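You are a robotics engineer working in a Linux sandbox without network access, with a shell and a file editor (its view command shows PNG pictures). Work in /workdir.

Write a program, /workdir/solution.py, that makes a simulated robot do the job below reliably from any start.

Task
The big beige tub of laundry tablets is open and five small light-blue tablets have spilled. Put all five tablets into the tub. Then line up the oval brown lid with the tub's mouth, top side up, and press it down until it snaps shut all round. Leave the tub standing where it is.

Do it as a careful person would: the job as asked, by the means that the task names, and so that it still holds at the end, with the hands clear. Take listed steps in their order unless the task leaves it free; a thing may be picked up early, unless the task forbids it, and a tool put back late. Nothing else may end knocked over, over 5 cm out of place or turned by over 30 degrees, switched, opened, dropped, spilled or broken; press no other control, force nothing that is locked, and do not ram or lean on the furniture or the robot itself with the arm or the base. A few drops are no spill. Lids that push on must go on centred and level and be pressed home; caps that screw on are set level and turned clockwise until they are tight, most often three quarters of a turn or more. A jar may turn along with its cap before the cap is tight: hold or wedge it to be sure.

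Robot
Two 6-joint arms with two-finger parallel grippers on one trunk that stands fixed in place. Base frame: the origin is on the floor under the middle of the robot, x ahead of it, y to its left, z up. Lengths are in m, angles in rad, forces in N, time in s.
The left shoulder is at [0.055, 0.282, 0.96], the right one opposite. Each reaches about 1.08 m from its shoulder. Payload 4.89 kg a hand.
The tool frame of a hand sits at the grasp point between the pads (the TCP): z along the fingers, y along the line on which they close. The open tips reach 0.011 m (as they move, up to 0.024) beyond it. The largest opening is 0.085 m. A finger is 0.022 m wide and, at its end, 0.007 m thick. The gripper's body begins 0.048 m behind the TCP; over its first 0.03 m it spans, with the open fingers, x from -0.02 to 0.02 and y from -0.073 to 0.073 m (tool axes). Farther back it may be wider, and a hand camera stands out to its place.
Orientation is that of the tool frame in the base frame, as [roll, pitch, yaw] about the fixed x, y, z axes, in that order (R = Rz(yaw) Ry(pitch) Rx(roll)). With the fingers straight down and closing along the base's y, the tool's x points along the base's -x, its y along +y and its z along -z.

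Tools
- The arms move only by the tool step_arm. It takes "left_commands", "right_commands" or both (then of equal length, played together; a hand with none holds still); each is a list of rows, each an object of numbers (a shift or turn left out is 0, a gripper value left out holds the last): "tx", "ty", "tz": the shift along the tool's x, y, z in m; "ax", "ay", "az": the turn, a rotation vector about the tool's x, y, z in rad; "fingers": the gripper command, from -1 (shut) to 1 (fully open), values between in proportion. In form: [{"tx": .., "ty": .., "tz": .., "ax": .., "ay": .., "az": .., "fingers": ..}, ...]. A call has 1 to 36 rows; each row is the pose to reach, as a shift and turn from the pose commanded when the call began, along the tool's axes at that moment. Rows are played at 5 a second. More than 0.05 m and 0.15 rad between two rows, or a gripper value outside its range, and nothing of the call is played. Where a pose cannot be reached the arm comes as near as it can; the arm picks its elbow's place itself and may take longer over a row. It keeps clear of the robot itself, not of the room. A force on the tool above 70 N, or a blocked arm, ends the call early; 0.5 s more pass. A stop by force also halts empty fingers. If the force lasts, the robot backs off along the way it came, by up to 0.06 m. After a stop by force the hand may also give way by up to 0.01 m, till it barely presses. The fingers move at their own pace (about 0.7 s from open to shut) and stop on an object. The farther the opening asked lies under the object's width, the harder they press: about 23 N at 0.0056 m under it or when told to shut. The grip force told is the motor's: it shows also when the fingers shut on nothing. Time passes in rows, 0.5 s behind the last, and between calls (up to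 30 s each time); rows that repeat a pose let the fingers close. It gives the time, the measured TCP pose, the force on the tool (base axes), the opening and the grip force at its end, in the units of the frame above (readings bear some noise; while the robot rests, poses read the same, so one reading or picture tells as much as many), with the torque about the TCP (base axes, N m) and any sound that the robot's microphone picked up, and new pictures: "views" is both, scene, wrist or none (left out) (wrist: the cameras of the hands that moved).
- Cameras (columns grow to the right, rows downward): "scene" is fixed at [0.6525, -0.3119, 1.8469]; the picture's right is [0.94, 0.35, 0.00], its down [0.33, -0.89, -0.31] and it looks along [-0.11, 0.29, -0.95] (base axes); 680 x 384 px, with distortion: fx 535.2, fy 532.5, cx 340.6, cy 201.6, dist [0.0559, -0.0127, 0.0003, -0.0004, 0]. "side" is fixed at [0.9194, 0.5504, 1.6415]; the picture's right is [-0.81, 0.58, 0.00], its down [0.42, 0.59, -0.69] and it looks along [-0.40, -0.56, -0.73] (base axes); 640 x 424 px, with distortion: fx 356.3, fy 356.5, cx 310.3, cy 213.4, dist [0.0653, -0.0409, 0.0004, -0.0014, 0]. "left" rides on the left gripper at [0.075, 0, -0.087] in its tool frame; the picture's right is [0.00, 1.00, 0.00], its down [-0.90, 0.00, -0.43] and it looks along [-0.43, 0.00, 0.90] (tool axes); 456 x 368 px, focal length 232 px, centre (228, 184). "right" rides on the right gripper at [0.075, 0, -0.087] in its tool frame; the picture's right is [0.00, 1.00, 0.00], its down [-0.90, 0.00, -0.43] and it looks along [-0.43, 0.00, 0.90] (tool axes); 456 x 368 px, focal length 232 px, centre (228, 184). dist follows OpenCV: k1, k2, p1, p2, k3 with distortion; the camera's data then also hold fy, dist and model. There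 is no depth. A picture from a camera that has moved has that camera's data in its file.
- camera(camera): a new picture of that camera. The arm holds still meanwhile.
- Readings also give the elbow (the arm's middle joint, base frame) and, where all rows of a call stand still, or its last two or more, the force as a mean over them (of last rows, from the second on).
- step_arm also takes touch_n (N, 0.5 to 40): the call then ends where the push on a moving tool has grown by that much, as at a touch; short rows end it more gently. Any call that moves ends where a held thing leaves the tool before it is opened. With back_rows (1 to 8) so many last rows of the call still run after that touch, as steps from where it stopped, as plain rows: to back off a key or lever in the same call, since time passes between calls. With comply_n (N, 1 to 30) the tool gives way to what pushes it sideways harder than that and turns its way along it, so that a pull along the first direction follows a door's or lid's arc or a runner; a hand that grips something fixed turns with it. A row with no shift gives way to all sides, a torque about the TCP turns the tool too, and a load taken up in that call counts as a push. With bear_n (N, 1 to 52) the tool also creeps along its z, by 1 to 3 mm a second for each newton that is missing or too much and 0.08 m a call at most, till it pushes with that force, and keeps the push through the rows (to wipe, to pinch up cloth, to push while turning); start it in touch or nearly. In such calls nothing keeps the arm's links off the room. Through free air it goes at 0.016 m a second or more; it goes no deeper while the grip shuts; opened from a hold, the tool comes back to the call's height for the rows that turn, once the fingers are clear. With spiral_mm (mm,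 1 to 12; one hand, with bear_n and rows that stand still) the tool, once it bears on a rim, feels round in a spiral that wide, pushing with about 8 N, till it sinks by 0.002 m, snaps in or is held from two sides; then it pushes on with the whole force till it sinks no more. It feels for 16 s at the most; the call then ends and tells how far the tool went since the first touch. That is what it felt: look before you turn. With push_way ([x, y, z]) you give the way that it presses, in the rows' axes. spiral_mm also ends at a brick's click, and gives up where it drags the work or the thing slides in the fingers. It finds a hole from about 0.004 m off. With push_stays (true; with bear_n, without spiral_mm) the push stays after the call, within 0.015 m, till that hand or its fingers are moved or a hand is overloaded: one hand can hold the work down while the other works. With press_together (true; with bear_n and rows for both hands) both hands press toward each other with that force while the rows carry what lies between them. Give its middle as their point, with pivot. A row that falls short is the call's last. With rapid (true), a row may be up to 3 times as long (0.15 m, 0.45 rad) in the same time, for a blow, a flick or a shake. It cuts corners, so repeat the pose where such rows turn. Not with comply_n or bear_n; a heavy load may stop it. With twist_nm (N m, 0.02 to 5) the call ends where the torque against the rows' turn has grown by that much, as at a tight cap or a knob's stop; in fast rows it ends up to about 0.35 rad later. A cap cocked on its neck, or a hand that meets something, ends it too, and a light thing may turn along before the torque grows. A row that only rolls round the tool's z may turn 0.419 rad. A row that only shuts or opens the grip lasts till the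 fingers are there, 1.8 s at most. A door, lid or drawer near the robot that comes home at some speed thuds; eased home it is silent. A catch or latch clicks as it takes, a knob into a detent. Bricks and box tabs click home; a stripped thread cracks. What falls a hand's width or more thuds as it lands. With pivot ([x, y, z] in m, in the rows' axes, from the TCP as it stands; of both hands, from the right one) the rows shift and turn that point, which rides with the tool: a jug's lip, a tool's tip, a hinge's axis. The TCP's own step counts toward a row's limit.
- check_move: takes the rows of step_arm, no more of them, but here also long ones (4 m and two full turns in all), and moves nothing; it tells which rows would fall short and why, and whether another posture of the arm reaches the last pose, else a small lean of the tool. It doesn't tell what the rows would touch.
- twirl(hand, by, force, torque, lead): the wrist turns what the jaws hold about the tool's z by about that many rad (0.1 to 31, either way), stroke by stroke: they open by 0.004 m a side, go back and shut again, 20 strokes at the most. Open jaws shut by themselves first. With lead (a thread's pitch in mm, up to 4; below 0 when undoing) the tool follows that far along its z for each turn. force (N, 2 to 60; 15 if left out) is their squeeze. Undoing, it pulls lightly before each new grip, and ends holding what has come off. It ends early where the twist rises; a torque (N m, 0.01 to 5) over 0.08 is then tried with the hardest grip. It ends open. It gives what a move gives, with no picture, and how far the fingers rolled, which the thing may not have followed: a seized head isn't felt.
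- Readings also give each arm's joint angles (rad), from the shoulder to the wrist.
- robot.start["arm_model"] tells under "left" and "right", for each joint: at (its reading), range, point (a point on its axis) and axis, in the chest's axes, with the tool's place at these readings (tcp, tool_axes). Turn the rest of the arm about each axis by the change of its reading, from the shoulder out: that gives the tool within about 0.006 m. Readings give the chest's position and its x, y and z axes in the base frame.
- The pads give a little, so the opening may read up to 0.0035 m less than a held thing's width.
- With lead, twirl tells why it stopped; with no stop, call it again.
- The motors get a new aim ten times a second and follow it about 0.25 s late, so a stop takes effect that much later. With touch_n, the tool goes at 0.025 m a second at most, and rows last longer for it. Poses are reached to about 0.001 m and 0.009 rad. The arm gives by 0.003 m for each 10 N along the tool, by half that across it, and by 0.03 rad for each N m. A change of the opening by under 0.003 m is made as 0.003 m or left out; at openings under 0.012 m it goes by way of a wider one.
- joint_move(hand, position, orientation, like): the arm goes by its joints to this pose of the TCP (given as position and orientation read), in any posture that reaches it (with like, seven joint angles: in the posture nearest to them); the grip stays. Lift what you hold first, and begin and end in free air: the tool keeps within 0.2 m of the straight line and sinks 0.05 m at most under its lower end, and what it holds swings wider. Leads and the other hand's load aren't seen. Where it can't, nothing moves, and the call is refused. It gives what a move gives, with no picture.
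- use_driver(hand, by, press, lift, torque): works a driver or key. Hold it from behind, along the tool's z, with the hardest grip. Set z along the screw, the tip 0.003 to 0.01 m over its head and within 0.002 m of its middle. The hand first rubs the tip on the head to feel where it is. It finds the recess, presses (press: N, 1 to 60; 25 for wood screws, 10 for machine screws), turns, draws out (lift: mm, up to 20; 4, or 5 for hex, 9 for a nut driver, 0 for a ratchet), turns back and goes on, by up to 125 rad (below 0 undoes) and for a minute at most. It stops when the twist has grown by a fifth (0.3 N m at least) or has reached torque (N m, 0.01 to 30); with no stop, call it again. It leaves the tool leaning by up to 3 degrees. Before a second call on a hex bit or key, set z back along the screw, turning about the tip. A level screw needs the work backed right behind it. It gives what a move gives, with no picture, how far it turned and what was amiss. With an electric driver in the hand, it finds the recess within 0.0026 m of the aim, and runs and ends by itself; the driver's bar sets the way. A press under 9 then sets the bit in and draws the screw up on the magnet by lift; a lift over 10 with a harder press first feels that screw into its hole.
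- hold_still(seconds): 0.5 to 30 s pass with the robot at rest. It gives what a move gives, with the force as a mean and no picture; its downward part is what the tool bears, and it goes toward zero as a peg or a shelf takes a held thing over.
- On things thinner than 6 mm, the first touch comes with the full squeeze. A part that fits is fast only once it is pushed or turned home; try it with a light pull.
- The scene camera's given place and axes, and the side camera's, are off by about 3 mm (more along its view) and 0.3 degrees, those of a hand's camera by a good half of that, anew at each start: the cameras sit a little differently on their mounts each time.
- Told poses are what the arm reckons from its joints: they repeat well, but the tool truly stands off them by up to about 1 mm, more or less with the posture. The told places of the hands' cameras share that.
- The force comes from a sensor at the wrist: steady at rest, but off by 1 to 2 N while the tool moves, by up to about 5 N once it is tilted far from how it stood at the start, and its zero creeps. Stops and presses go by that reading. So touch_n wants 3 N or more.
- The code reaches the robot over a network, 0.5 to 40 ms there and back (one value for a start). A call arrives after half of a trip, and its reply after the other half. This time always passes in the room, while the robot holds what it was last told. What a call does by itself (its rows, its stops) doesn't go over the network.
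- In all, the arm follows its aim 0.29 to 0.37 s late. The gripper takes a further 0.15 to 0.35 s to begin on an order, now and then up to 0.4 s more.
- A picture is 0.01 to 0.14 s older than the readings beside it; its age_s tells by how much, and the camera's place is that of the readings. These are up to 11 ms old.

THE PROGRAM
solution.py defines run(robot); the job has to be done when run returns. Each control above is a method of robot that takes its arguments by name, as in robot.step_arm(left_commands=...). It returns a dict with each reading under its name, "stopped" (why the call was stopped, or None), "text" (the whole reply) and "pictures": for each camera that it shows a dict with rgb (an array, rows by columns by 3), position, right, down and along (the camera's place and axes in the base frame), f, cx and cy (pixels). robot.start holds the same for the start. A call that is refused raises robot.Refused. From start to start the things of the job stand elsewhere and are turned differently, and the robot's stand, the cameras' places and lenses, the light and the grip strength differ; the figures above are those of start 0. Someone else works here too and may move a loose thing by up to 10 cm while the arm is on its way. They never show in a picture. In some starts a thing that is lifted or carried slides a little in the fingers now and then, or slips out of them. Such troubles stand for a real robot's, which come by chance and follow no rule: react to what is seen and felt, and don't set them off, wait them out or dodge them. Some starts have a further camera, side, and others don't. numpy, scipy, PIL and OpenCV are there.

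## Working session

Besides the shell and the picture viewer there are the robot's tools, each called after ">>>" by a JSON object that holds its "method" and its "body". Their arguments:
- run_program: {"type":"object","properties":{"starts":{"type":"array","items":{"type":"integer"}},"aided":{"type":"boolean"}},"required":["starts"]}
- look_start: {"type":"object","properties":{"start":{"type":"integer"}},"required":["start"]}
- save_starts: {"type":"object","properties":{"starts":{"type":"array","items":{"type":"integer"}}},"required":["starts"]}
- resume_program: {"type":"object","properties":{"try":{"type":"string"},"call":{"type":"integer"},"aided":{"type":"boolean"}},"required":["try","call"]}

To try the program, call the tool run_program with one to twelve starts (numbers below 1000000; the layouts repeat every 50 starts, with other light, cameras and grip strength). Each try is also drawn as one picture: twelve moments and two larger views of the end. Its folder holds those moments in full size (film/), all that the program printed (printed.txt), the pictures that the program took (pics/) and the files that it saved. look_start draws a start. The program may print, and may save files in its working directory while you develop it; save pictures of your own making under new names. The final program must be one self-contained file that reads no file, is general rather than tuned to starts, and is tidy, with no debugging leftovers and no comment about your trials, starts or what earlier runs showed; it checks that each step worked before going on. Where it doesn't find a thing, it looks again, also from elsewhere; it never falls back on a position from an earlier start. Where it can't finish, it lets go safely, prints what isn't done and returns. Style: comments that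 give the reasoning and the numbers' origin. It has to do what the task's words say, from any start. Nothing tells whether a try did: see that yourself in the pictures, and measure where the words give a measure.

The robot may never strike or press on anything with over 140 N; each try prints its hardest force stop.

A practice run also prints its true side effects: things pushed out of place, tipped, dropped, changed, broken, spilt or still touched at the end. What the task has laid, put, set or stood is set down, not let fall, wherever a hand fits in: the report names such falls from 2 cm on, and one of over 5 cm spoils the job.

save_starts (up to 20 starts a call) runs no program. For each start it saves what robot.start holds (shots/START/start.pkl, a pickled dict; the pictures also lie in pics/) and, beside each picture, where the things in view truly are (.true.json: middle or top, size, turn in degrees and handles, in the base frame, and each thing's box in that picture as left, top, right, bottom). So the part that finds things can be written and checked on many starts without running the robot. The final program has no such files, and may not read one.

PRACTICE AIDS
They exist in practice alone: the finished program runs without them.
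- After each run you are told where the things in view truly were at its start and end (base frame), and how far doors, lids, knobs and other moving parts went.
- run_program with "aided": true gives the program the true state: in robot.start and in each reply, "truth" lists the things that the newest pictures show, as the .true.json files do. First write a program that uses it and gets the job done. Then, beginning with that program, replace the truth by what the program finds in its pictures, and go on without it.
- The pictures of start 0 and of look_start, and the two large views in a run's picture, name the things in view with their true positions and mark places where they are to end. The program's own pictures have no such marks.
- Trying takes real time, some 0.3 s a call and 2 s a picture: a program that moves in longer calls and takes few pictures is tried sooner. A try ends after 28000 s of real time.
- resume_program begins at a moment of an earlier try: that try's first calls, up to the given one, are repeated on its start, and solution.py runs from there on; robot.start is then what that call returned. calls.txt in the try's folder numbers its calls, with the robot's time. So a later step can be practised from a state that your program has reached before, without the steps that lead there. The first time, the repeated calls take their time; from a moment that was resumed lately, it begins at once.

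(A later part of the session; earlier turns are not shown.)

```bash
cd /workdir && cat dev/a_head.py dev/b_vision.py
```

```text
"""Put five laundry tablets into their tub, set the oval lid on it and press it shut.

The fixed cameras find the things roughly, the hand cameras measure them from close by just
before each grasp or release, and every path is checked against a model of arm, tub and room.
Lengths are in m, angles in rad, forces in N; places are in the base frame unless said otherwise.
"""
from collections import namedtuple
from contextlib import suppress
from itertools import product

import cv2
import numpy as np
from scipy.ndimage import map_coordinates
from scipy.optimize import least_squares
from scipy.spatial import cKDTree
from scipy.spatial.transform import Rotation

# ------------------------------------------------------------------------------------------------
# Sizes of the things, measured in close pictures. Where they stand is found anew at each run.
# ------------------------------------------------------------------------------------------------
BOARD_Z = 0.766                     # top of the ironing board
TABLE_Z = 0.720                     # top of the table under it
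BOARD_SIZE = (0.333, 1.03)          # along x and y; it lies square to the robot
RIM_Z = BOARD_Z + 0.212
OVAL_POWER = 2.6                    # tub and lid are superellipses of this power
MOUTH = (0.0676, 0.0455)            # half axes of the rim's inner edge
TUB_PROFILE = np.array([            # height, half length and half width of the barrel's outside
    [BOARD_Z, 0.088, 0.058], [0.80, 0.098, 0.066], [0.86, 0.108, 0.073],
    [0.92, 0.104, 0.070], [RIM_Z, 0.071, 0.048]])
LID = (0.074, 0.050)                # half axes of the lid's upright skirt
LID_TOP = 0.050                     # half length of its flat top
SKIRT_H, LID_H = 0.008, 0.020
TABLET = (0.038, 0.028, 0.018)      # a blue layer on a white one
TABLET_COUNT = 5

# Things to keep clear of, as boxes (x0, x1, y0, y1, top) from the board's near left corner;
# triangulated between the cameras and rounded outward.
FURNISHINGS = np.array([
    [0.358, 0.53, -0.63, -0.290, 0.862],    # the iron's carton
    [0.366, 0.53, -0.38, -0.338, 0.905],    # the iron's handle, which slopes up and away
    [0.388, 0.53, -0.38, -0.338, 0.940],
    [0.415, 0.53, -0.42, -0.300, 0.975],    # the iron's body
    [0.460, 0.53, -0.41, -0.310, 1.015],
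    [0.520, 0.66, -0.64, -0.280, 0.980],    # the carton's open flap
    [0.350, 0.70, -1.20, -0.80, 1.080],     # bottles
    [0.150, 0.34, -0.97, -0.69, 0.800],     # clothes pegs
    [0.250, 0.62, 0.07, 0.27, 0.800],       # the iron's dock
    [-0.300, -0.16, -0.86, -0.74, 1.090],   # handles of broom and dustpan
    [0.680, 0.90, -1.50, 1.50, 2.000]])     # the wall

# An oval's centre is that of the mouth or of the lid's base, its tilt a rotation vector.
Oval = namedtuple("Oval", "centre yaw score tilt", defaults=[np.zeros(3)])
# A tablet's size is given along its yaw, across it and upright.
Tablet = namedtuple("Tablet", "centre yaw size score")


def turn_z(yaw):
    c, s = np.cos(yaw), np.sin(yaw)
    return np.array([[c, -s, 0], [s, c, 0], [0, 0, 1.0]])


def wrap(angle, period=2 * np.pi):
    return (angle + period / 2) % period - period / 2


def unit(v):
    return v / np.linalg.norm(v, axis=-1, keepdims=True)


def apart(a, b):
    """Distance seen from above."""
    return float(np.hypot(a[0] - b[0], a[1] - b[1]))


def on_tub(oval):
    return oval.centre[2] > RIM_Z - 0.02


def oval_radius(u, v, a, b):
    """1 on the oval, less inside it."""
    return (np.abs(u / a) ** OVAL_POWER + np.abs(v / b) ** OVAL_POWER) ** (1 / OVAL_POWER)


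def oval_points(axes, height=0.0, count=120):
    t = np.linspace(0, 2 * np.pi, count, endpoint=False)
    r = 1 / oval_radius(np.cos(t), np.sin(t), *axes)
    return np.column_stack([r * np.cos(t), r * np.sin(t), np.full(count, height)])


def tip_reach(opening):
    """How far the finger tips stand beyond the TCP, as felt on a flat top at each opening."""
    return np.interp(opening, [0.0, 0.028, 0.05, 0.07, 0.085], [0.024, 0.0235, 0.0208, 0.016, 0.011])


# ------------------------------------------------------------------------------------------------
# Seeing
# ------------------------------------------------------------------------------------------------
LIGHT, RED, GREEN = 0, 1, 2


class View:
    """One picture, as log brightness, log(red / blue) and excess green.

    Once placed in the room, all three are 0 on the board's grey cover, whatever the light and the camera.
    """

    def __init__(self, picture, hand=None):
        self.position = np.array(picture["position"], float)
        self.axes = np.column_stack([picture["right"], picture["down"], picture["along"]])
        self.focal = np.array([picture["f"], picture.get("fy", picture["f"])], float)
        self.middle = np.array([picture["cx"], picture["cy"]]) - 0.5    # as an array index
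        self.dist = picture.get("dist")
        self.hand = hand                                                # TCP, tool axes, opening
        self.corner = self.tub = None
        self.rgb = cv2.GaussianBlur(np.asarray(picture["rgb"], np.float32), (0, 0), 0.6) + 3
        r, g, b = np.moveaxis(np.log(self.rgb), -1, 0)
        self.colour = np.dstack([(r + g + b) / 3, r - b, g - (r + b) / 2])

    def project(self, points):
        q = (np.asarray(points) - self.position) @ self.axes
        depth = np.maximum(q[..., 2], 1e-3)
        x, y = q[..., 0] / depth, q[..., 1] / depth
        if self.dist is not None:
            k1, k2, p1, p2, k3 = self.dist
            r2 = np.minimum(x * x + y * y, 1.5)     # the polynomial folds back far outside
            k = 1 + r2 * (k1 + r2 * (k2 + r2 * k3))
            x, y = (x * k + 2 * p1 * x * y + p2 * (r2 + 2 * x * x),
                    y * k + p1 * (r2 + 2 * y * y) + 2 * p2 * x * y)
        return np.stack([x, y], -1) * self.focal + self.middle

    def shows(self, points):
        """Which points are in the picture, and not hidden by the hand or by anything known."""
        points = np.asarray(points)
        uv = self.project(points)
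        seen = ((uv > 2) & (uv < np.array(self.rgb.shape[1::-1]) - 3)).all(-1)
        if self.hand is not None:
            # The gripper is a slab about its x = 0 plane: see where each ray crosses its faces.
            tcp, axes, opening = self.hand
            eye, q = (self.position - tcp) @ axes, (points - tcp) @ axes
            for face in (0.012, -0.012):
                t = (eye[0] - face) / np.maximum(eye[0] - q[..., 0], 1e-6)
                y, z = eye[1] + t * (q[..., 1] - eye[1]), eye[2] + t * (q[..., 2] - eye[2])
                fingers = (z < tip_reach(opening) + 0.003) & (np.abs(y) > opening / 2 - 0.003)
                seen &= ~((t < 1) & (fingers | (z < -0.047)))
        if self.corner is not None:
            seen &= ~behind_furnishings(self.corner, self.position, points)
        if self.tub is not None:
            seen &= ~behind_tub(self.tub, self.position, points)
        return seen

    def sample(self, points):
        uv = self.project(points).astype(np.float32)
        return cv2.remap(self.colour, uv[..., 0], uv[..., 1], cv2.INTER_LINEAR, borderMode=cv2.BORDER_REPLICATE)

    def place(self, corner, tub=None):
        """Note where board and tub stand, and take the cover's commonest colour as the grey card."""
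        self.corner, self.tub = corner, tub
        points = level_grid(corner + [0.01, -0.68], corner + [0.32, -0.01], BOARD_Z, 0.003)
        colours = self.sample(points)[self.shows(points)]
        if len(colours) < 200:
            colours = self.colour[::4, ::4].reshape(-1, 3)
        self.colour -= np.median(colours[colours[:, LIGHT] >= np.percentile(colours[:, LIGHT], 35)], axis=0)
        return self


def behind_tub(tub, eye, points):
    """Whether the ray from the eye to each point passes through the tub."""
    e, q = ((p - tub.centre) @ turn_z(tub.yaw) for p in (eye, points))
    hidden = False
    for z in np.linspace(BOARD_Z + 0.02, RIM_Z, 9):
        a, b = (np.interp(z, TUB_PROFILE[:, 0], TUB_PROFILE[:, k]) for k in (1, 2))
        t = (eye[..., 2] - z) / (eye[..., 2] - points[..., 2])
        u, v = (e[..., k] + t * (q[..., k] - e[..., k]) for k in (0, 1))
        hidden = hidden | ((oval_radius(u, v, a, b) < 1) & (t > 0) & (t < 0.98))
    return hidden


def behind_furnishings(corner, eye, points):
    """Whether the ray from the eye to each point meets one of the boxes, the wall apart."""
    hidden, ray = False, points - eye + 1e-9
    for x0, x1, y0, y1, top in FURNISHINGS[:-1]:
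        a, b = ((np.array([corner[0] + x, corner[1] + y, z]) - eye) / ray for x, y, z in ((x0, y0, 0), (x1, y1, top)))
        enters, leaves = np.minimum(a, b).max(-1), np.maximum(a, b).min(-1)
        hidden = hidden | ((enters < leaves) & (enters < 1) & (leaves > 0))
    return hidden


def level_grid(low, high, z, step):
    """Points on a level plane; the first index runs along x, the second along y."""
    x, y = (low[k] + step * np.arange(round((high[k] - low[k]) / step) + 1) for k in (0, 1))
    return np.stack(np.broadcast_arrays(x[:, None], y[None, :], z), -1)


def ramp(value, none, full):
    return np.clip((value - none) / (full - none), 0, 1)


def interpolate(image, uv):
    return map_coordinates(image, (uv[..., 1], uv[..., 0]), order=1, mode="nearest")


def correlate(image, kernel):
    return cv2.filter2D(image.astype(np.float32), -1, kernel.astype(np.float32), borderType=cv2.BORDER_CONSTANT)


def find_board(views):
    """The board's near left corner: its cover is brighter than the table along three edges."""
    step = 0.003
    points = level_grid((0.3, -0.6), (1.2, 0.8), BOARD_Z, step)
    width, length = round(BOARD_SIZE[0] / step), round(0.6 / step)
    total = 0
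    for view in views:
        light, seen = view.sample(points)[..., LIGHT], view.shows(points)
        rise = [np.clip(np.roll(light, -2, k) - np.roll(light, 2, k), -0.15, 0.15)
                * (np.roll(seen, -2, k) & np.roll(seen, 2, k)) for k in (0, 1)]
        long_edge = cv2.blur(rise[0], (length, 1), anchor=(length - 1, 0), borderType=cv2.BORDER_CONSTANT)
        end_edge = cv2.blur(rise[1], (1, width), anchor=(0, 0), borderType=cv2.BORDER_CONSTANT)
        total = total + long_edge - np.roll(long_edge, -width, 0) - end_edge
    total = total[:-width]
    i, j = np.unravel_index(total.argmax(), total.shape)
    return points[i, j, :2] if total[i, j] > 0.15 else None     # what one whole edge in one view gives


def find_oval(views, belongs, axes, z, low, high):
    """The best place and turn for an oval patch with none of its colour around it.

    belongs maps colours to 0..1. The score is 1 for a perfect patch seen whole in all views.
    """
    step, half = 0.003, 32
    points = level_grid(np.array(low) - half * step, np.array(high) + half * step, z, step)
    seen = [view.shows(points) for view in views]
    votes = sum((belongs(view.sample(points)) - 0.5) * s for view, s in zip(views, seen))
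    votes = votes / np.maximum(sum(s.astype(int) for s in seen), 1)
    offsets = level_grid([-half * step] * 2, [half * step] * 2, 0, step)
    best = Oval(None, 0, -1)
    for yaw in np.radians(np.arange(0, 180, 6)):
        q = offsets @ turn_z(yaw)
        r = oval_radius(q[..., 0], q[..., 1], *axes)
        inside, around = r < 0.97, (r > 1.03) & (r < 1.25)
        score = correlate(votes, inside / inside.sum() - around / around.sum())[half:-half, half:-half]
        i, j = np.unravel_index(score.argmax(), score.shape)
        if score[i, j] > best.score:
            best = Oval(points[i + half, j + half], yaw, float(score[i, j]))
    return best


def dark(colour):
    """The tub's inside has under half the cover's brightness."""
    return ramp(colour[..., LIGHT], -0.4, -0.75)


def brown(colour):
    """The lid's redness is about 0.44, less where it shines; the tub is brighter and greener."""
    return (ramp(colour[..., RED], 0.08, 0.22) * ramp(colour[..., LIGHT], -0.05, -0.25)
            * ramp(colour[..., GREEN], 0.05, 0.01))


def blue(colour):
    """The tablets' redness is about -0.45; the cover's blue-grey flowers reach -0.15."""
    return ramp(colour[..., RED], -0.14, -0.32) * ramp(colour[..., GREEN], 0.0, 0.06)


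def fit_outline(views, outline, oval, contrast, height_leeway):
    """Move a level outline onto the edges in the pictures.

    contrast rates the step from the colour just inside an edge to that just outside. The score is
    the part of the visible outline that ends on an edge, or 0 where too little of it shows.
    """
    x = first = np.r_[oval.centre, oval.yaw]
    leeway = np.array([0.02, 0.02, height_leeway, 0.2])
    for reach in (0.008, 0.004, 0.0015, 0.001):     # searched to either side of the outline
        edges = []
        for view in views:
            points = outline @ turn_z(x[3]).T + x[:3]
            uv = view.project(points)
            normal = unit(np.roll(uv, -1, 0) - np.roll(uv, 1, 0))[:, ::-1] * [1, -1]
            normal *= np.sign(np.sum((uv - uv.mean(0)) * normal))
            pixels = max(2.0, reach * view.focal[0] / np.linalg.norm(x[:3] - view.position))
            along = np.arange(-pixels - 1, pixels + 1.01, 0.25)
            q = uv[:, None] + normal[:, None] * along[:, None]
            rgb = np.stack([interpolate(view.rgb[..., k], q) for k in range(3)], -1)
            steps = contrast(rgb[:, :-8], rgb[:, 8:])
            shown = view.shows(points)
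            found = shown & (steps.max(1) > 0.06 * rgb[:, :4].mean((1, 2)))
            edges.append((view, found, uv + normal * along[steps.argmax(1) + 4, None], normal, shown))

        def misses(x):
            points = outline @ turn_z(x[3]).T + x[:3]
            return np.concatenate([((view.project(points) - at) * normal).sum(1)[found]
                                   for view, found, at, normal, _ in edges])

        def cost(x):
            # Edges of other things are outliers; the leeway holds what the edges leave open.
            miss = misses(x) / max(0.4, pixels / 5)
            return np.r_[np.sign(miss) * np.sqrt(np.log1p(miss ** 2)), (x - first) / leeway]

        x = least_squares(cost, x, x_scale=leeway, max_nfev=25).x
    shown = sum(edge[-1].sum() for edge in edges)
    score = (np.abs(misses(x)) < 0.8).sum() / shown if shown > 0.3 * len(outline) else 0.0
    return Oval(x[:3], x[3], float(score))


def fit_mouth(views, tub, height_leeway=1e-4):
    return fit_outline(views, oval_points(MOUTH), tub, lambda inside, outside: (outside - inside).mean(-1),
                       height_leeway)


def fit_lid(view, lid):
    """From above, the outline is the skirt's upper edge; the cover holds more green and blue."""
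    return fit_outline([view], oval_points(LID, SKIRT_H), lid,
                       lambda inside, outside: (outside - inside)[..., 1:].mean(-1), 0.002)


def find_tub(views, corner):
    """The tub's mouth, a dark oval at the rim's height; None where it does not show.

    The limits let a mouth pass that is half hidden, or that two cameras place a little apart.
    """
    tub = find_oval(views, dark, MOUTH, RIM_Z, corner + [0.02, -0.75], corner + [0.32, -0.02])
    if tub.score < 0.4:
        return None
    tub = fit_mouth(views, fit_mouth(views, tub))
    return tub if tub.score > 0.3 else None


def find_lid(views, base_z, low, high):
    """The lid, roughly, or None. In plain view it scores 0.7 to 0.9."""
    lid = find_oval(views, brown, LID, base_z + SKIRT_H, low, high)
    return lid._replace(centre=lid.centre - [0, 0, SKIRT_H]) if lid.score > 0.45 else None


PRINT_STEP = 0.0006     # about a pixel in a close look
PRINT_GRID = level_grid((-0.042, -0.015), (0.042, 0.015), LID_H, PRINT_STEP)


def whiteness(view, points):
    """Brightness over that of the surroundings, which drops the gloss and the shadows."""
    light = interpolate(view.colour[..., LIGHT], view.project(points))
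    return light - cv2.GaussianBlur(light, (0, 0), 8)


def read_print(view, lid):
    """The lettering on the lid's top. It shows the lid's place later on, when the outline stands
    against a floor of the same brown or is half outside the picture."""
    return whiteness(view, PRINT_GRID @ turn_z(lid.yaw).T + lid.centre)


def follow_print(view, lettering, lid):
    """The lid by its lettering, within 0.018 and 0.25 rad of where it is expected; one end may droop.

    The score is the correlation with the lettering as first read.
    """
    wide = level_grid((-0.06, -0.033), (0.06, 0.033), LID_H, PRINT_STEP)
    best = (-1, None)
    for half_turn, turn, rise in product((0, np.pi), np.arange(-0.25, 0.26, 0.05), (-0.005, 0, 0.005)):
        yaw, centre = lid.yaw + half_turn + turn, lid.centre + [0, 0, rise]
        seen = whiteness(view, wide @ turn_z(yaw).T + centre)
        _, score, _, (j, i) = cv2.minMaxLoc(cv2.matchTemplate(seen, lettering, cv2.TM_CCOEFF_NORMED))
        if score > best[0]:
            best = (score, np.r_[centre + turn_z(yaw) @ (wide[i, j] - PRINT_GRID[0, 0]), yaw, 0])

    def printed(x):
        return PRINT_GRID @ Rotation.from_euler("ZY", x[3:]).as_matrix().T + x[:3]

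    shown = cv2.erode(view.shows(printed(best[1])).astype(np.uint8), np.ones((15, 15))) > 0
    if shown.mean() < 0.4:
        return lid._replace(score=0.0)

    def difference(x):
        seen, known = whiteness(view, printed(x))[shown].astype(float), lettering[shown]
        return unit(seen - seen.mean()) - unit(known - known.mean())

    # Counted from 1 in these units, the solver's probing steps are 0.02 mm and 0.0006 rad.
    units = np.array([0.001, 0.001, 0.001, 0.03, 0.03])
    steps = least_squares(lambda d: difference(best[1] + (d - 1) * units), np.ones(5), diff_step=0.02, max_nfev=30).x
    x = best[1] + (steps - 1) * units
    score = float(1 - np.sum(difference(x) ** 2) / 2)
    return Oval(x[:3], lid.yaw + wrap(x[3] - lid.yaw, np.pi), score, x[4] * turn_z(x[3])[:, 1])


def tablet_postures():
    """Size as it lies, the side that is blue, and the turn after which it looks the same."""
    long, wide, thick = TABLET
    return [((long, wide, thick), (0, 0, 1), np.pi), ((long, wide, thick), (0, 0, -1), np.pi),
            ((long, thick, wide), (0, 1, 0), 2 * np.pi), ((wide, thick, long), (0, 1, 0), 2 * np.pi)]


def draw_tablet(eye, size, blue_side, yaw, step, half):
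    """Masks of a tablet's blue faces, white top and white sides, as cast from the eye onto the
    level plane through its middle. eye is given from that middle."""
    size, blue_side, axes = np.array(size), np.array(blue_side), turn_z(yaw)
    layer = size * (1 - 0.5 * np.abs(blue_side))
    corners = np.array(list(product((-0.5, 0.5), repeat=3)))
    image = np.zeros((4 * (2 * half + 1),) * 2, np.uint8)

    def paint(points, value):
        points = points @ axes.T
        cast = eye[:2] + (points[:, :2] - eye[:2]) * (eye[2] / (eye[2] - points[:, 2:]))
        pixels = np.round(16 * (4 * (cast[:, ::-1] / step + half) + 1.5)).astype(np.int32)
        cv2.fillConvexPoly(image, cv2.convexHull(pixels), value, shift=4)

    nearer = 1 if eye @ axes @ blue_side > 0 else -1
    for side in (-nearer, nearer):
        box = corners * layer + side * blue_side * size / 4
        paint(box, 1 if side > 0 else 3)
        if side < 0:
            paint(box[corners[:, 2] > 0], 2)
    return [cv2.resize((image == k).astype(np.float32), None, fx=0.25, fy=0.25, interpolation=cv2.INTER_AREA)
            for k in (1, 2, 3)]


def fit_tablet(view, near, floor, step):
    """The tablet that best explains the blue and white round a place, lying any way up.

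    The score is 1 where every face has its colour and no blue is left over beside it.
    """
    half, slack = round(0.04 / step), round(0.024 / step)

    def best_of(place, size, blue_side, yaws, slack):
        span = (half + slack) * step
        points = level_grid(place[:2] - span, place[:2] + span, floor + size[2] / 2, step)
        colour, seen = view.sample(points), view.shows(points)
        is_blue = blue(colour)
        cover = np.percentile(colour[..., LIGHT][seen], 60) if seen.any() else 0
        is_white = ramp(colour[..., LIGHT] - cover, 0.03, 0.13) * ramp(np.abs(colour[..., RED]), 0.25, 0.15)
        # White differs less from the cover than blue does, so it counts less.
        evidence = [((2 * is_blue - 1) * seen).astype(np.float32),
                    ((0.5 * (2 * is_white - 1) - is_blue) * seen).astype(np.float32),
                    (-is_blue * seen).astype(np.float32)]
        eye = view.position - [place[0], place[1], floor + size[2] / 2]
        fits = []
        for yaw in yaws:
            masks = draw_tablet(eye, size, blue_side, yaw, step, half)
            gain = sum(cv2.matchTemplate(e, m, cv2.TM_CCORR) for e, m in zip(evidence, masks))
            i, j = np.unravel_index(gain.argmax(), gain.shape)
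            score = gain[i, j] / (masks[0].sum() + 0.5 * masks[1].sum())
            fits.append((gain[i, j], Tablet(points[i + half, j + half], yaw, size, float(score)), blue_side))
        return max(fits, key=lambda fit: fit[0])

    rough = [best_of(near, size, side, np.arange(0, period, np.radians(12)), slack)
             for size, side, period in tablet_postures()]
    fine = [best_of(t.centre, t.size, side, t.yaw + np.radians(np.arange(-10, 11, 2)), 4)
            for _, t, side in sorted(rough, key=lambda fit: -fit[0])[:2]]
    return max(fine, key=lambda fit: fit[0])[1]


def floor_under(place, corner):
    x, y = place[0] - corner[0], corner[1] - place[1]
    return BOARD_Z if 0 < x < BOARD_SIZE[0] + 0.005 and 0 < y < BOARD_SIZE[1] else TABLE_Z


def blue_spots(view, low, high, z):
    """Middles of the blue patches that could be a tablet, or the blue edge of an upturned one."""
    step = 0.0015
    points = level_grid(low, high, z, step)
    mask = (blue(view.sample(points)) > 0.5) & view.shows(points)
    count, labels, stats, _ = cv2.connectedComponentsWithStats(mask.astype(np.uint8))
    face = TABLET[0] * TABLET[1] / step ** 2
    return [points[labels == k].mean(0) for k in range(1, count) if 0.05 < stats[k, cv2.CC_STAT_AREA] / face < 4]


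def find_tablets(view):
    """The tablets that a picture shows on the board or on the table beside it.

    One scores about 0.75 from close by and down to 0.35 from afar, where it is ten pixels long.
    """
    corner, eye, found = view.corner, view.position, []
    for spot in blue_spots(view, corner + [-0.03, -0.85], corner + [0.5, 0.2], BOARD_Z + 0.012):
        floor = floor_under(spot, corner)
        spot = eye + (spot - eye) * (eye[2] - floor - 0.012) / (eye[2] - spot[2])
        if view.shows(spot):
            found.append(fit_tablet(view, spot, floor, 0.001 if np.linalg.norm(spot - eye) < 0.22 else 0.002))
    return distinct(sorted((tablet for tablet in found if tablet.score > 0.33), key=lambda t: -t.score))


def distinct(tablets):
    """Of sightings closer together than a tablet is wide, keep the first."""
    kept = []
    for tablet in tablets:
        if all(apart(tablet.centre, other.centre) > 0.024 for other in kept):
            kept.append(tablet)
    return kept
```

```bash
cd /workdir && cat dev/c_plan.py dev/d_arm.py; cat t_bias.py; cat chk.py
```

```text
# ------------------------------------------------------------------------------------------------
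# Planning. A pose is [x, y, z, yaw, lean x, lean y]: the TCP, the turn from "fingers down, camera
# toward the robot", and the angle by which the fingers point off the vertical, as a direction.
# ------------------------------------------------------------------------------------------------
BASES = {"left": np.array([0.06, 0.42, 0.96]), "right": np.array([0.06, -0.42, 0.96])}
OTHER = {"left": "right", "right": "left"}
UPPER_ARM, FOREARM, WRIST_OFFSET, WRIST_LINK, TOOL_LENGTH = 0.425, 0.392, 0.134, 0.100, 0.242  # arm_model
LONGEST_SPAN = 0.809                # shoulder to wrist with the elbow still bent by 0.28
ROLL_LIMIT = 2.95                   # the last joint ends at 3.05
CAMERA = np.array([0.075, 0, -0.087])
OPEN = 0.085
UP = np.array([0, 0, 1.0, 0, 0, 0])
# One arm moves at a time. The other rests here, high above everything, and sees the board.
REST = {"left": np.array([0.40, 0.40, 1.22, 0, 0, 0]), "right": np.array([0.40, -0.36, 1.22, 0, 0, 0])}

# The lid is wider than the jaws open, so they pinch one end. It narrows by about 1 mm for each mm
# outward, and under a width of 0.078 too fast to be held: so the pinch is as deep as the jaws go.
PINCH_FROM_MIDDLE, PINCH_HEIGHT, PINCH_WIDTH = 0.0595, 0.014, 0.0835
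CLEAR_OF_LID = 0.008                # this far outward the open fingers have 0.004 to spare a side
TURNING_LEAN = 0.96                 # of the hand that turns an upturned lid over: see lid_turn


def lean_turn(poses):
    return Rotation.from_rotvec(np.stack([poses[..., 5], -poses[..., 4], 0 * poses[..., 4]], -1))


def tool_axes(poses):
    spin = Rotation.from_rotvec(poses[..., 3:4] * [0, 0, 1.0])
    return (lean_turn(poses) * spin).as_matrix() * [-1, 1, -1]


def wrist_of(side, poses):
    """Tool axes, wrist centre, first joint, the link before the wrist, and the last joint.

    The wrist lies a fixed way beside the plane of upper arm and forearm, toward the robot's middle.
    """
    axes = tool_axes(poses)
    wrist = poses[..., :3] - TOOL_LENGTH * axes[..., 2]
    x, y = wrist[..., 0] - BASES[side][0], wrist[..., 1] - BASES[side][1]
    heading = np.arctan2(y, x) + np.sign(BASES[side][1]) * np.arcsin(np.minimum(WRIST_OFFSET / np.hypot(x, y), 1))
    link = unit(np.cross(axes[..., 2], np.stack([-np.sin(heading), np.cos(heading), 0 * heading], -1)))
    roll = np.arctan2(-(link * axes[..., 1]).sum(-1), -(link * axes[..., 0]).sum(-1))
    return axes, wrist, heading, link, roll


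def unwound(side, poses):
    """Of the yaws a whole turn apart, take the one that the last joint reaches."""
    poses = np.array(poses, float)
    _, _, heading, _, roll = wrist_of(side, poses)
    poses[..., 3] = heading + roll + wrap(poses[..., 3] - heading - roll)
    return poses


def pose_of(side, position, axes):
    lean = axes[:2, 2] / np.sinc(np.arccos(np.clip(-axes[2, 2], -1, 1)) / np.pi)
    upright = lean_turn(np.r_[0, 0, 0, 0, lean]).inv().as_matrix() @ axes
    return unwound(side, [*position, np.arctan2(-upright[1, 0], -upright[0, 0]), *lean])


def shifted(poses, along_tool):
    shift = tool_axes(poses) @ along_tool
    return poses + np.concatenate([shift, 0 * shift], -1)


def outward(pose):
    """A level step of unit length, from a lid's middle toward the end that this pose pinches."""
    return np.array([np.cos(pose[3]), np.sin(pose[3]), 0, 0, 0, 0])


def travel(change):
    """How far any part of the hand moves: its outermost parts lie 0.1 to 0.2 from the TCP."""
    return np.linalg.norm(change * [1, 1, 1, 0.1, 0.2, 0.2], axis=-1)


def trace(corners, spacing=0.012):
    """Poses along the straight stretches between the given ones."""
    poses = [corners[0][None]]
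    for a, b in zip(corners, corners[1:]):
        poses.append(np.linspace(a, b, 2 + int(travel(b - a) / spacing))[1:])
    return np.concatenate(poses)


def hand_balls(opening, load=None):
    """Rows of x, y, z, radius in the tool frame that cover the hand, its camera and its load.

    They follow the gripper's given outline: fingers 0.022 by 0.007, the body from 0.048 behind the TCP.
    """
    tip, pad = tip_reach(opening), opening / 2
    quarter = [(0.0075, pad + 0.0035, tip - 0.0035, 0.004), (0.0075, pad + 0.004, tip - 0.013, 0.005),
               (0.005, pad + 0.007, tip - 0.026, 0.008), (0.006, pad + 0.014, tip - 0.046, 0.014),
               (0.005, 0.034 + pad / 2, -0.048, 0.015), (0.005, 0.047 + pad / 4, -0.072, 0.016)]
    balls = [(i * x, j * y, z, r) for x, y, z, r in quarter for i in (-1, 1) for j in (-1, 1)]
    balls += [(0, y, -0.068, 0.022) for y in (-0.02, 0.02)]
    balls += [(0, 0, z, 0.04) for z in (-0.11, -0.14, -0.17, -0.205)]
    balls += [(0.082, 0, -0.097, 0.026), (0.05, 0, -0.115, 0.02)]
    if load == "tablet":
        balls += [(x, 0, 0.019, 0.019) for x in (-0.008, 0.008)]
    elif load:
        rim = oval_points(np.array(LID) - 0.008, PINCH_HEIGHT - 0.008, 20) + [PINCH_FROM_MIDDLE, 0, 0]
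        slant = Rotation.from_rotvec([0, -TURNING_LEAN * (load == "slanting lid"), 0])
        balls += [(*point, 0.009) for point in slant.apply(rim)]
    return np.array(balls)


def arm_balls(side, poses, opening, load=None):
    """Middles and radii of balls that cover arm and hand, and by how much (m) each pose is in reach."""
    base = BASES[side]
    axes, wrist, heading, link, roll = wrist_of(side, poses)
    ahead = np.column_stack([np.cos(heading), np.sin(heading), 0 * heading])
    knuckle = wrist - WRIST_LINK * link
    out, high = ((knuckle - base) * ahead).sum(1), knuckle[:, 2] - base[2]
    span = np.hypot(out, high)
    rise = np.arctan2(high, out) + np.arccos(np.clip(
        (span ** 2 + UPPER_ARM ** 2 - FOREARM ** 2) / (2 * span * UPPER_ARM), -1, 1))
    elbow = base + UPPER_ARM * (np.cos(rise)[:, None] * ahead + np.sin(rise)[:, None] * [0, 0, 1])
    aside = np.sign(base[1]) * WRIST_OFFSET * np.cross(ahead, [0, 0, 1])
    in_reach = np.minimum.reduce([LONGEST_SPAN - span, span - 0.25, 0.1 * (ROLL_LIMIT - np.abs(roll))])

    limbs = [(base + aside, elbow + aside, 7, 0.06), (elbow, knuckle - aside, 8, 0.05),
             (knuckle - aside, knuckle, 3, 0.05), (knuckle - 0.02 * link, wrist, 3, 0.05),
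             (wrist - 0.025 * axes[..., 2], wrist, 1, 0.05)]
    hand = hand_balls(opening, load)
    middles = [np.linspace(a, b, count, axis=1) for a, b, count, _ in limbs]
    middles.append(poses[:, None, :3] + hand[:, :3] @ axes.transpose(0, 2, 1))
    radii = np.concatenate([np.full(count, radius) for _, _, count, radius in limbs] + [hand[:, 3]])
    return np.concatenate(middles, 1), radii, in_reach


def tub_wall():
    """Points on one quarter of the tub's wall, in the tub's own frame."""
    rings = [oval_points([np.interp(z, TUB_PROFILE[:, 0], TUB_PROFILE[:, k]) for k in (1, 2)], z, 160)[:41]
             for z in np.linspace(BOARD_Z, RIM_Z, 60)]
    return cKDTree(np.concatenate(rings + [oval_points(MOUTH, RIM_Z, 160)[:41]]))


class Room:
    """What is known to stand where, and the ways round it."""
    FAR = 0.06      # more room than this makes no difference to any choice

    def __init__(self, arms, corner, tub):
        self.arms, self.corner, self.tub, self.lid, self.tablets = arms, corner, tub, None, []
        self.wall = tub_wall()
        self.resting = {side: cKDTree(arm_balls(side, pose[None], OPEN)[0][0]) for side, pose in REST.items()}
        self.random = np.random.default_rng(0)

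    def boxes(self, reaching_for):
        """Rows of middle, half size and yaw. What the hand reaches for is left out, and the
        top that it lies on is lowered, since the finger tips are meant to come close to that."""
        tops = {BOARD_Z: [0, BOARD_SIZE[0], -BOARD_SIZE[1], 0], TABLE_Z: [0, 1.0, -1.5, 1.5]}
        floor = reaching_for and floor_under(reaching_for.centre, self.corner)
        upright = np.vstack([FURNISHINGS, [[*span, z - 0.03 * (z == floor)] for z, span in tops.items()]])
        boxes = [[self.corner[0] + (x0 + x1) / 2, self.corner[1] + (y0 + y1) / 2, top / 2,
                  (x1 - x0) / 2, (y1 - y0) / 2, top / 2, 0] for x0, x1, y0, y1, top in upright]
        boxes += [[*t.centre, *np.array(t.size) / 2, t.yaw] for t in self.tablets if t is not reaching_for]
        if self.lid is not None and self.lid is not reaching_for:
            boxes.append([*self.lid.centre + [0, 0, LID_H / 2], *LID, LID_H / 2, self.lid.yaw])
        return np.array(boxes)

    def margins(self, side, poses, opening, load=None, reaching_for=None):
        """For each pose the least gap between the arm and anything else; below 0 if out of reach."""
        middles, radii, in_reach = arm_balls(side, poses, opening, load)
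        points = middles.reshape(-1, 3)
        gaps = np.full(len(points), 1.0)
        for *box, yaw in self.boxes(reaching_for):
            near = np.flatnonzero(points[:, 2] < box[2] + box[5] + 2 * self.FAR)
            q = np.abs((points[near] - box[:3]) @ turn_z(yaw)) - box[3:]
            gaps[near] = np.minimum(gaps[near], np.linalg.norm(np.maximum(q, 0), axis=1) + np.minimum(q.max(1), 0))
        q = np.abs((points - [*self.tub.centre[:2], 0]) @ turn_z(self.tub.yaw))
        near = np.flatnonzero((q < np.r_[TUB_PROFILE[2, 1:], RIM_Z] + 2 * self.FAR).all(1))
        gaps[near] = np.minimum(gaps[near], self.wall.query(q[near], eps=0.02)[0])
        # Balls of 0.06 cover every part of the other arm, whatever their own size.
        gaps = np.minimum(gaps, self.resting[OTHER[side]].query(points, distance_upper_bound=0.18)[0] - 0.06)
        gaps = np.minimum((gaps.reshape(len(poses), -1) - radii).min(1), self.FAR)
        return np.where(in_reach < 0, np.minimum(gaps, 0) + in_reach, gaps)

    def route(self, side, goal, opening, load=None):
        """Corner poses of a clear way from where the hand is to the goal, or None.

        Two corners between the ends are varied at random, keeping the best. The way should keep
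        0.03 clear, except near ends that are tighter themselves.
        """
        start = self.arms[side].pose
        ends = self.margins(side, np.array([start, goal]), opening, load)
        if ends[1] < 0:
            return None
        spread = np.array([0.06, 0.06, 0.05, 0.2, 0.12, 0.12]) * [1, 1, 1, 1, *[load != "lid"] * 2]

        def judge(corners):
            poses = trace([start, *corners, goal], 0.015)
            wanted = np.minimum.reduce([np.full(len(poses), 0.03), ends[0] + 0.15 * travel(poses - start) - 0.002,
                                        ends[1] + 0.15 * travel(poses - goal) - 0.002])
            margins = self.margins(side, poses, opening, load)
            cost = travel(np.diff(poses, axis=0)).sum() + 10 * np.maximum(wanted - margins, 0).sum()
            if load:
                # A load is carried low, and the higher the farther from the board's long edges.
                middles = shifted(poses, [PINCH_FROM_MIDDLE * (load == "lid"), 0, 0])
                inside = BOARD_SIZE[0] / 2 - np.abs(middles[:, 0] - self.corner[0] - BOARD_SIZE[0] / 2)
                high = middles[:, 2] - BOARD_Z
                cost += np.sum(0.015 * ramp(high, 0.05, 0.12) + 0.3 * np.maximum(0.04 + 0.35 * high - inside, 0))
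            return cost, bool((margins >= np.minimum(wanted, 0.6 * wanted)).all()), corners

        best = judge(np.linspace(start, goal, 4)[1:3])
        if load or not best[1]:
            for height in (RIM_Z + 0.08, RIM_Z + 0.14):
                over = np.array([end + UP * max(height - end[2], 0) for end in (start, goal)])
                best = min(best, judge(over), key=lambda way: way[0])
            for attempt in range(600):
                if best[1] and attempt >= 80:
                    break
                change = self.random.normal(size=(2, 6)) * spread * self.random.choice([0.2, 0.5, 1.5])
                change *= self.random.random((2, 6)) < 0.5
                best = min(best, judge(best[2] + change), key=lambda way: way[0])
        return [start, *best[2], goal] if best[1] else None


Grasp = namedtuple("Grasp", "merit side pose opening width")
STAND_OFF = np.array([0, 0, -0.07])     # from here the camera looks straight at what is to be taken


def tablet_grasp(room, tablet, failed):
    """The best way to take a tablet by two opposite sides, unlike the failed poses; or None.

    Upright and across the narrow side is best. Where the tub's belly is in the way or the arm
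    falls short, the hand pitches (far, if its camera is on top), and it may roll a little or
    take the tablet askew or off its middle: the pads straighten that out as they close.
    A grasp's merit is its clearance, less the clearance that each such concession is worth.
    """
    floor = tablet.centre[2] - tablet.size[2] / 2

    def judge(side, quarter, gap, styles):
        askew, pitch, roll, along = styles.T
        width, yaw = tablet.size[1 - quarter % 2], tablet.yaw + quarter * np.pi / 2 + askew
        c, s, tip = np.cos(yaw), np.sin(yaw), tip_reach(width)
        poses = np.column_stack([tablet.centre[0] + c * along, tablet.centre[1] + s * along, 0 * yaw,
                                 yaw, c * pitch - s * roll, s * pitch + c * roll])
        axes = tool_axes(poses)
        # The pads' ends come beside the tablet, with their lowest corner 0.003 off the top.
        poses[:, :2] -= axes[:, :2, 2] * (tip - 0.006)
        poses[:, 2] = floor + 0.003 + np.abs(axes[:, 2]) @ [0.011, (width + gap) / 2 + 0.004, tip]
        poses = unwound(side, poses)
        way_in = np.concatenate([shifted(poses, part * STAND_OFF) for part in (0, 0.3, 0.65, 1)])
        margins = room.margins(side, way_in, width + gap, reaching_for=tablet).reshape(4, -1).min(0)
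        eyes = shifted(poses, STAND_OFF + CAMERA)[:, :3]
        usable = (margins > 0.003) & ~behind_tub(room.tub, eyes, tablet.centre)
        for pose in failed:
            usable &= travel(poses - pose) > 0.03
        merits = (np.minimum(margins, 0.02) - np.abs(styles) @ [0.015, 0.005, 0.025, 0.3] - 0.3 * width + 0.5 * gap
                  - 0.008 * travel(poses - room.arms[side].pose) - 1.0 * ~usable)
        order = np.argsort(-merits)
        return Grasp(merits[order[0]], side, poses[order[0]], width + gap, width), styles[order[:6]]

    def refined(side, quarter, gap):
        """Styles (askew, pitch, roll, shift) are drawn at random, then nearer and nearer the best."""
        slant = 0.25 if gap > 0.02 else 0.1
        low, high = np.array([-slant, -1.1, -0.8 * slant, -0.007]), np.array([slant, 0.45, 0.8 * slant, 0.007])
        now = room.arms[side].pose
        present = [wrap(now[3] - tablet.yaw - quarter * np.pi / 2), *now[4:] @ turn_z(now[3])[:2, :2], 0]
        styles = np.vstack([np.clip(present, low, high), room.random.uniform(low, high, (80, 4))])
        for spread in (0.2, 0.1, 0.05, 0.0):
            grasp, best = judge(side, quarter, gap, styles)
            change = room.random.normal(size=(36, 4)) * spread * (high - low)
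            styles = np.clip(np.vstack([best, np.repeat(best, 6, 0) + change]), low, high)
< truncated lines 265-285 >
... 0.38, 0.5)):
        middle = unwound(side, [*tub.centre, tub.yaw + np.pi / 2 + half_turn + askew, *lean * outward])
        poses = np.array([shifted(middle, [0, 0, depth]) for depth in depths])
        last = np.cumprod(room.margins(side, poses, opening, "tablet") > 0.006).sum() - 1
        merit = depths[last] - 0.03 * (lean + abs(askew) + travel(middle - room.arms[side].pose))
        if last >= 0 and depths[last] > -0.001 and merit > best[0]:
            best = (merit, (poses[0], poses[last]))
    return best[1]


def viewpoint(room, side, target, distance, yaws):
    """A pose from which the hand's camera sees the target from steeply above; or None.

    The target is best put 15 degrees off the fingers' direction, in the middle of the part of the
    picture that they leave free. Where there is no room for that, the hand stands higher or leans.
    """
    outward = unit(target[:2] - BASES[side][:2])
    leans = [amount * outward for amount in (0, 0.08, 0.16, 0.26, 0.38, 0.5, 0.65)]
    leans += [amount * unit(room.tub.centre[:2] - target[:2] + 1e-6) for amount in (0.15, 0.3)]
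    poses, costs = [], []
    for off, farther in product((0.26, 0.16, 0.06), (1, 1.2, 1.5)):
        aimed = np.array([[*target, yaw, *lean] for yaw in yaws for lean in leans])
        poses.append(shifted(aimed, farther * distance * np.array([np.sin(off), 0, -np.cos(off)]) - CAMERA))
        costs.append(np.linalg.norm(aimed[:, 4:], axis=1) + 2 * (0.26 - off) + 1.5 * (farther - 1))
    poses = unwound(side, np.concatenate(poses))
    costs = np.concatenate(costs) + travel(poses - room.arms[side].pose)
    eyes = shifted(poses, CAMERA)[:, :3]
    usable = (room.margins(side, poses, OPEN) > 0.015) & ~behind_tub(room.tub, eyes, target)
    return poses[usable][costs[usable].argmin()] if usable.any() else None


def pinch_pose(side, lid, end, lean=0.0):
    """The hand at one end (0 or 1) of a level lid, with its camera over the lid; it may lean away from it."""
    yaw = lid.yaw + end * np.pi
    corner = 0.011 * (np.sin(lean) + np.cos(lean) - 1)      # what the lean adds to the pads' reach
    tcp = lid.centre + turn_z(yaw) @ [PINCH_FROM_MIDDLE + corner, 0, PINCH_HEIGHT + corner]
    return unwound(side, [*tcp, yaw, *-lean * turn_z(yaw)[:2, 0]])


def pinch_room(room, side, oval, end, lean=0.0, load=None):
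    """How much reach and room are to spare for a pinch at that end of the oval."""
    # At the rim the fingers are meant to come near the tub, so it is judged from higher up.
    poses = pinch_pose(side, oval, end, lean) + np.outer([0.018 * on_tub(oval), 0.028], UP)
    gap = room.margins(side, poses, OPEN, load, reaching_for=room.lid).min()
    return min(arm_balls(side, poses, OPEN)[2].min(), 3 * (gap - 0.008), 0.03)


def free_places(room, yaws):
    """Places for the lid well inside the board's edges, the nearest first."""
    centres = level_grid(room.corner + [0.09, -0.6], room.corner + [0.24, -0.1], BOARD_Z, 0.03).reshape(-1, 3)
    nearest_first = sorted(centres, key=lambda centre: apart(centre, room.lid.centre))
    return [Oval(centre, yaw, 1.0) for centre in nearest_first for yaw in yaws]


Carry = namedtuple("Carry", "side end place place_end")


def carry_to(room, place, sides):
    """Of the ways for these hands to bring the lid there, a roomy one that turns it little; or None."""
    options = []
    for side, end, place_end in product(sides, (0, 1), (0, 1)):
        if on_tub(place):
            there = pinch_room(room, side, place, place_end)
        else:
            there = pinch_room(room, side, place, place_end, load="lid") - 0.02
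        spare = min(pinch_room(room, side, room.lid, end), there)
        turn = abs(pinch_pose(side, place, place_end)[3] - pinch_pose(side, room.lid, end)[3])
        if spare > 0:
            options.append((spare - 0.005 * turn, Carry(side, end, place, place_end)))
    return max(options, key=lambda option: option[0])[1] if options else None


def lid_carry(room):
    """Which hand takes the lid by which end, and where and which way round it puts it; or None.

    Where no hand reaches both the lid and the tub, one sets the lid down within the other's reach.
    """
    carry = carry_to(room, room.tub, BASES)
    seater = max(BASES, key=lambda side: max(pinch_room(room, side, room.tub, end) for end in (0, 1)))
    for place in free_places(room, (np.pi / 2, np.pi / 4, 0, -np.pi / 4)):
        if carry is None and max(pinch_room(room, seater, place, end) for end in (0, 1)) > 0.02:
            carry = carry_to(room, place, [OTHER[seater]])
    return carry


def lid_turn(room):
    """For an upturned lid: hand, end, lean of the pinch and the pose at which to let go; or None.

    Pinched with the hand leaning by 55 degrees, and rolled half round, the lid hangs at 70 degrees
    with its top outward. Stood on its end like that, it falls the right way up. Where no hand has
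    room to lean in, the lid is first moved to where one has.
    """
    def ways_in(lid):
        return [way for way in product(BASES, (0, 1)) if pinch_room(room, way[0], lid, way[1], TURNING_LEAN) > 0]

    hangs = (LID[0] + PINCH_FROM_MIDDLE + 0.006) * np.array([-np.cos(2 * TURNING_LEAN), 0, -np.sin(2 * TURNING_LEAN)])
    ways = ways_in(room.lid)
    for place in free_places(room, (0, -0.5, 0.5)):
        tcp = place.centre + turn_z(place.yaw) @ ([LID[0], 0, 0.003] - hangs)
        for side, end in ways:
            stand = unwound(side, [*tcp, place.yaw, *TURNING_LEAN * turn_z(place.yaw)[:2, 0]])
            if room.margins(side, stand + np.outer([0, 0.03], UP), OPEN, "slanting lid", room.lid).min() > 0.02:
                return side, end, TURNING_LEAN, stand
        carry = not ways and ways_in(place) and carry_to(room, place, BASES)
        if carry:
            return carry.side, carry.end, 0.0, pinch_pose(carry.side, place, carry.place_end) + 0.002 * UP
    return None


def press_pose(room, side, point):
    """Shut fingers with their tips 0.014 over the point, leaning only as far as the reach demands."""
    leans = np.outer([0, 0.08, 0.16, 0.26, 0.38, 0.5], unit(point[:2] - BASES[side][:2]))
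    poses = np.array([[*point + [0, 0, 0.014], room.arms[side].pose[3], *lean] for lean in leans])
    poses = unwound(side, shifted(poses, [0, 0, -tip_reach(0)]))
    return poses[np.minimum(arm_balls(side, poses + 0.015 * UP, 0)[2], 0.008).argmax()]


# ------------------------------------------------------------------------------------------------
# Moving
# ------------------------------------------------------------------------------------------------
class Hitch(Exception):
    """A step went wrong in a way that a new look and a new try may mend."""


class Arm:
    """One arm and its last readings."""

    def __init__(self, robot, side):
        self.robot, self.side = robot, side
        self.load = None        # "tablet", "lid" or "slanting lid" while the fingers hold one
        self.heard = []         # all sounds so far
        self.note(robot.start)

    def note(self, reply):
        self.axes = Rotation.from_euler("xyz", reply[f"{self.side}_orientation"]).as_matrix()
        self.pose = pose_of(self.side, np.array(reply[f"{self.side}_position"]), self.axes)
        self.opening = reply[f"{self.side}_grip_width"]
        self.squeeze = reply[f"{self.side}_grip_force"]
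        self.force = np.array(reply[f"{self.side}_ft_force"])
        self.heard += [line for line in reply["text"].splitlines() if line.startswith("heard")]

    def step(self, rows, **options):
        """Play rows. Whatever stops them is a hitch."""
        reply = self.robot.step_arm(**{f"{self.side}_commands": rows}, **options)
        self.note(reply)
        if self.load and "left the tool" in (reply["stopped"] or ""):
            self.lose_load()
        if reply["stopped"]:
            raise Hitch(reply["stopped"].split(";")[0])

    def lose_load(self):
        load, self.load = self.load, None
        raise Hitch(f"the {load} slipped out of the fingers")

    def play(self, poses, **options):
        """One row for each pose, in as many calls as that takes."""
        for first in range(0, len(poses), 35):
            part = poses[first:first + 35]
            shifts = (part[:, :3] - self.pose[:3]) @ self.axes
            turns = Rotation.from_matrix(self.axes.T @ tool_axes(part)).as_rotvec()
            rows = [dict(zip(("tx", "ty", "tz", "ax", "ay", "az"), map(float, row)))
                    for row in np.hstack([shifts, turns])]
            self.step(rows + rows[-1:], **options)          # the repeat lets the arm catch up
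        if travel(self.pose - poses[-1]) > 0.008:
            raise Hitch(f"the {self.side} arm was held up on its way")

    def pace(self, poses, strides):
        """Pick the rows' poses from a dense trace. A row goes one stride, or turns by 3.2 rad for
        each metre of it: a stride of 0.04 thus keeps within the robot's 0.05 and 0.15 rad a row."""
        change = np.diff(poses, axis=0)
        turn = np.abs(change[:, 3]) + np.linalg.norm(change[:, 4:], axis=1)
        rows = np.r_[0, np.cumsum(np.maximum(np.linalg.norm(change[:, :3], axis=1), turn / 3.2) / strides)]
        marks = np.linspace(0, rows[-1], 2 + int(rows[-1]))[1:]
        return np.column_stack([np.interp(marks, rows, column) for column in poses.T])

    def slide(self, *corners, stride=0.012, **options):
        """Go straight from corner to corner."""
        self.play(self.pace(trace([self.pose, *corners], 0.004), stride), **options)

    def go(self, room, goal):
        """Go round the things in the room; slowly where they are near, since rows cut corners."""
        corners = room.route(self.side, goal, self.opening, self.load)
        if corners is None:
            raise Hitch(f"the {self.side} arm has no clear way")
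        poses = trace(corners, 0.005)
        margins = room.margins(self.side, poses[1:], self.opening, self.load)
        strides = np.clip(0.004 + 0.6 * margins, 0.008, 0.04 if self.load in (None, "tablet") else 0.025)
        self.play(self.pace(poses, strides))

    def settle(self, goal):
        """Take out the last millimetre by which a move misses."""
        for _ in range(3):
            if np.linalg.norm(self.pose[:3] - goal[:3]) < 0.0006:
                return
            self.slide(goal)

    def sink(self, depth):
        """Aim that much farther down, or up, than so far. In touch this sets the force, not the place."""
        shifts = np.linspace(0, 1, 2 + int(abs(depth) / 0.005))[1:, None] * (-depth * self.axes[2])
        rows = [dict(zip(("tx", "ty", "tz"), map(float, shift))) for shift in shifts]
        self.step(rows + rows[-1:])

    def grip(self, opening):
        """Changes under 0.003 are not made by the gripper, so they are not asked for."""
        if abs(self.opening - opening) > 0.003 or self.squeeze > 5:
            self.step([{"fingers": float(np.clip(2 * opening / OPEN - 1, -1, 1))}] * 2)

    def holds(self, width):
        """Whether the fingers squeeze something about that wide; the pads give by up to 0.0035."""
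        return self.squeeze > 5 and abs(self.opening - width) < 0.007
from t_plan import *
from geo import loadpic
from pics import pics
from mont import mont
import glob,re,os
def hv(f,w):
    p=loadpic(f); x=-0.4298*p['along']-0.9029*p['down']; z=0.9029*p['along']-0.4298*p['down']; R=np.column_stack([x,p['right'],z])
    return View(p,(p['position']-R@CAMERA,R,w)),p
def O(m): return Oval(np.array(eval(m[0])),np.radians(float(m[1])),float(m[2]))
PAT=r' O\((\[[^\]]*\]) y(\S+) s(\S+)'
def cases():
  for d in sorted(glob.glob('runs/02[015-9]_start*')+glob.glob('runs/03*_start*')):
    run,s=d[5:8],int(d.split('start')[1])
    if not os.path.exists(d+'/trace.txt'): continue
    P,t=pics(run,s)
    corner=np.array(eval(re.search(r'find_board (\[[^\]]*\])',t).group(1)))
    k=t.index('heard: snap'); i=t.rfind('> lid_lies_true',0,k); j=t.rfind('> measure_mouth',0,k)
    if i<0: continue
    n=lambda i:int(re.search(r'#(\d+) pic',t[i:]).group(1))
    l=t.index('fit_lid O'); l0=t.rfind('> measure_lid',0,l)
    e=t.find('> lid_lies_true',k)
    yield NS(run=run,s=s,corner=corner,f_mouth=P[n(j)],f_lid=P[n(l0)],f_on=P[n(i)],f_end=e>0 and P[n(e)],
        mouth=O(re.findall('fit_mouth'+PAT,t[j:])[1]),lid=O(re.findall('fit_lid'+PAT,t[l0:])[0]),rough=O(re.findall('find_lid'+PAT,t[l0:])[0]),on=O(re.findall('follow_print'+PAT,t[i:])[0]),
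        end=e>0 and O(re.findall('follow_print'+PAT,t[e:])[0]), width=float(re.findall(r' w (\S+) (?:1\d|2\d|3\d)',t[l0:])[0]),lays=t[:k].count('> lay_lid'),t=t)
def show(p,v,pts,k=2):
    im=cv2.resize((255*(p['rgb'][...,::-1]/255.)**0.7).astype(np.uint8),None,fx=k,fy=k,interpolation=cv2.INTER_CUBIC)
    for q,s in zip((v.project(pts)+0.5)*k-0.5,v.shows(pts)): cv2.circle(im,tuple(np.round(q*16).astype(int)),10,(0,255,0) if s else (0,0,255),-1,shift=4)
    return im
if __name__=='__main__':
    R=[]
    for c in cases():
        v,_=hv(c.f_on,OPEN); out=-v.hand[1][:,0]; yaw=np.arctan2(out[1],out[0]); v2,_=hv(c.f_lid,OPEN); o2=-v2.hand[1][:,0]; y2=np.arctan2(o2[1],o2[0])
        d=(c.on.centre-c.mouth.centre)*1000; h=d@turn_z(yaw); R.append([*d[:2],*h[:2],c.width*1000,np.sign(y2)])
        print(c.run,c.s,'room',d.round(1),'hand',h[:2].round(1),'yaw',round(np.degrees(yaw)),'pick',round(np.degrees(y2)),'w',c.width,'fit',c.lid.score,c.lid.centre[2],c.mouth.score,c.mouth.centre[2],c.lays)
    R=np.array(R); print(R.mean(0).round(2),R.std(0).round(2)); print(np.corrcoef(R.T).round(2))
import sys,glob,re,cv2,numpy as np
from mont import mont
ims=[];ls=[]
for run in sys.argv[1:]:
  for d in sorted(glob.glob(f'runs/{run}_start*'),key=lambda d:int(d.split('start')[1])):
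    s=d.split('start')[1]
    try:
        t=open(d+'/trace.txt').read()
        snap=re.search(r'F \[[^\]]*, ([-\d.]+)\][^\n]*heard: snap',t)
        i=t.rfind('> lid_lies_true',0,t.rfind('> press_lid')); e=re.search(r'follow_print O\((\[[^\]]*\]) y(\S+) s(\S+) t([\d.]+)',t[t.rfind('> lid_lies_true'):]); fp=re.search(r'follow_print O\((\[[^\]]*\]) y(\S+) s(\S+) t([\d.]+)',t[i:])
        j=t.rfind('> measure_mouth'); fm=re.findall(r'fit_mouth O\((\[[^\]]*\]) y(\S+) s(\S+)',t[j:])[1]
        off=np.array(eval(fp.group(1)))-np.array(eval(fm[0]))
        print(s,'snap',snap and snap.group(1),'lid-mouth mm',(off*1000).round(1),'yaw %.1f'%((float(fp.group(2))-float(fm[1])+90)%180-90),'score',fp.group(3),fm[2],'tilt',fp.group(4),'| end',((np.array(eval(e.group(1)))-np.array(eval(fm[0])))*1000).round(1),'%.1f'%((float(e.group(2))-float(fm[1])+90)%180-90),e.group(3),e.group(4),'| side',int('pic side' in t),'lays',t.count('> lay_lid'),'presses',t.count('> press_lid'),'recover',t.count('> recover'),'search',t.count('> search_tablets'))
    except Exception as e: print(s,'no trace',type(e).__name__)
    im=cv2.imread(d+'/film.png'); ims.append(im[620:980,0:640]); ls.append(s)
mont(ims,'m.png',cols=3,labels=ls,scale=0.66)
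```

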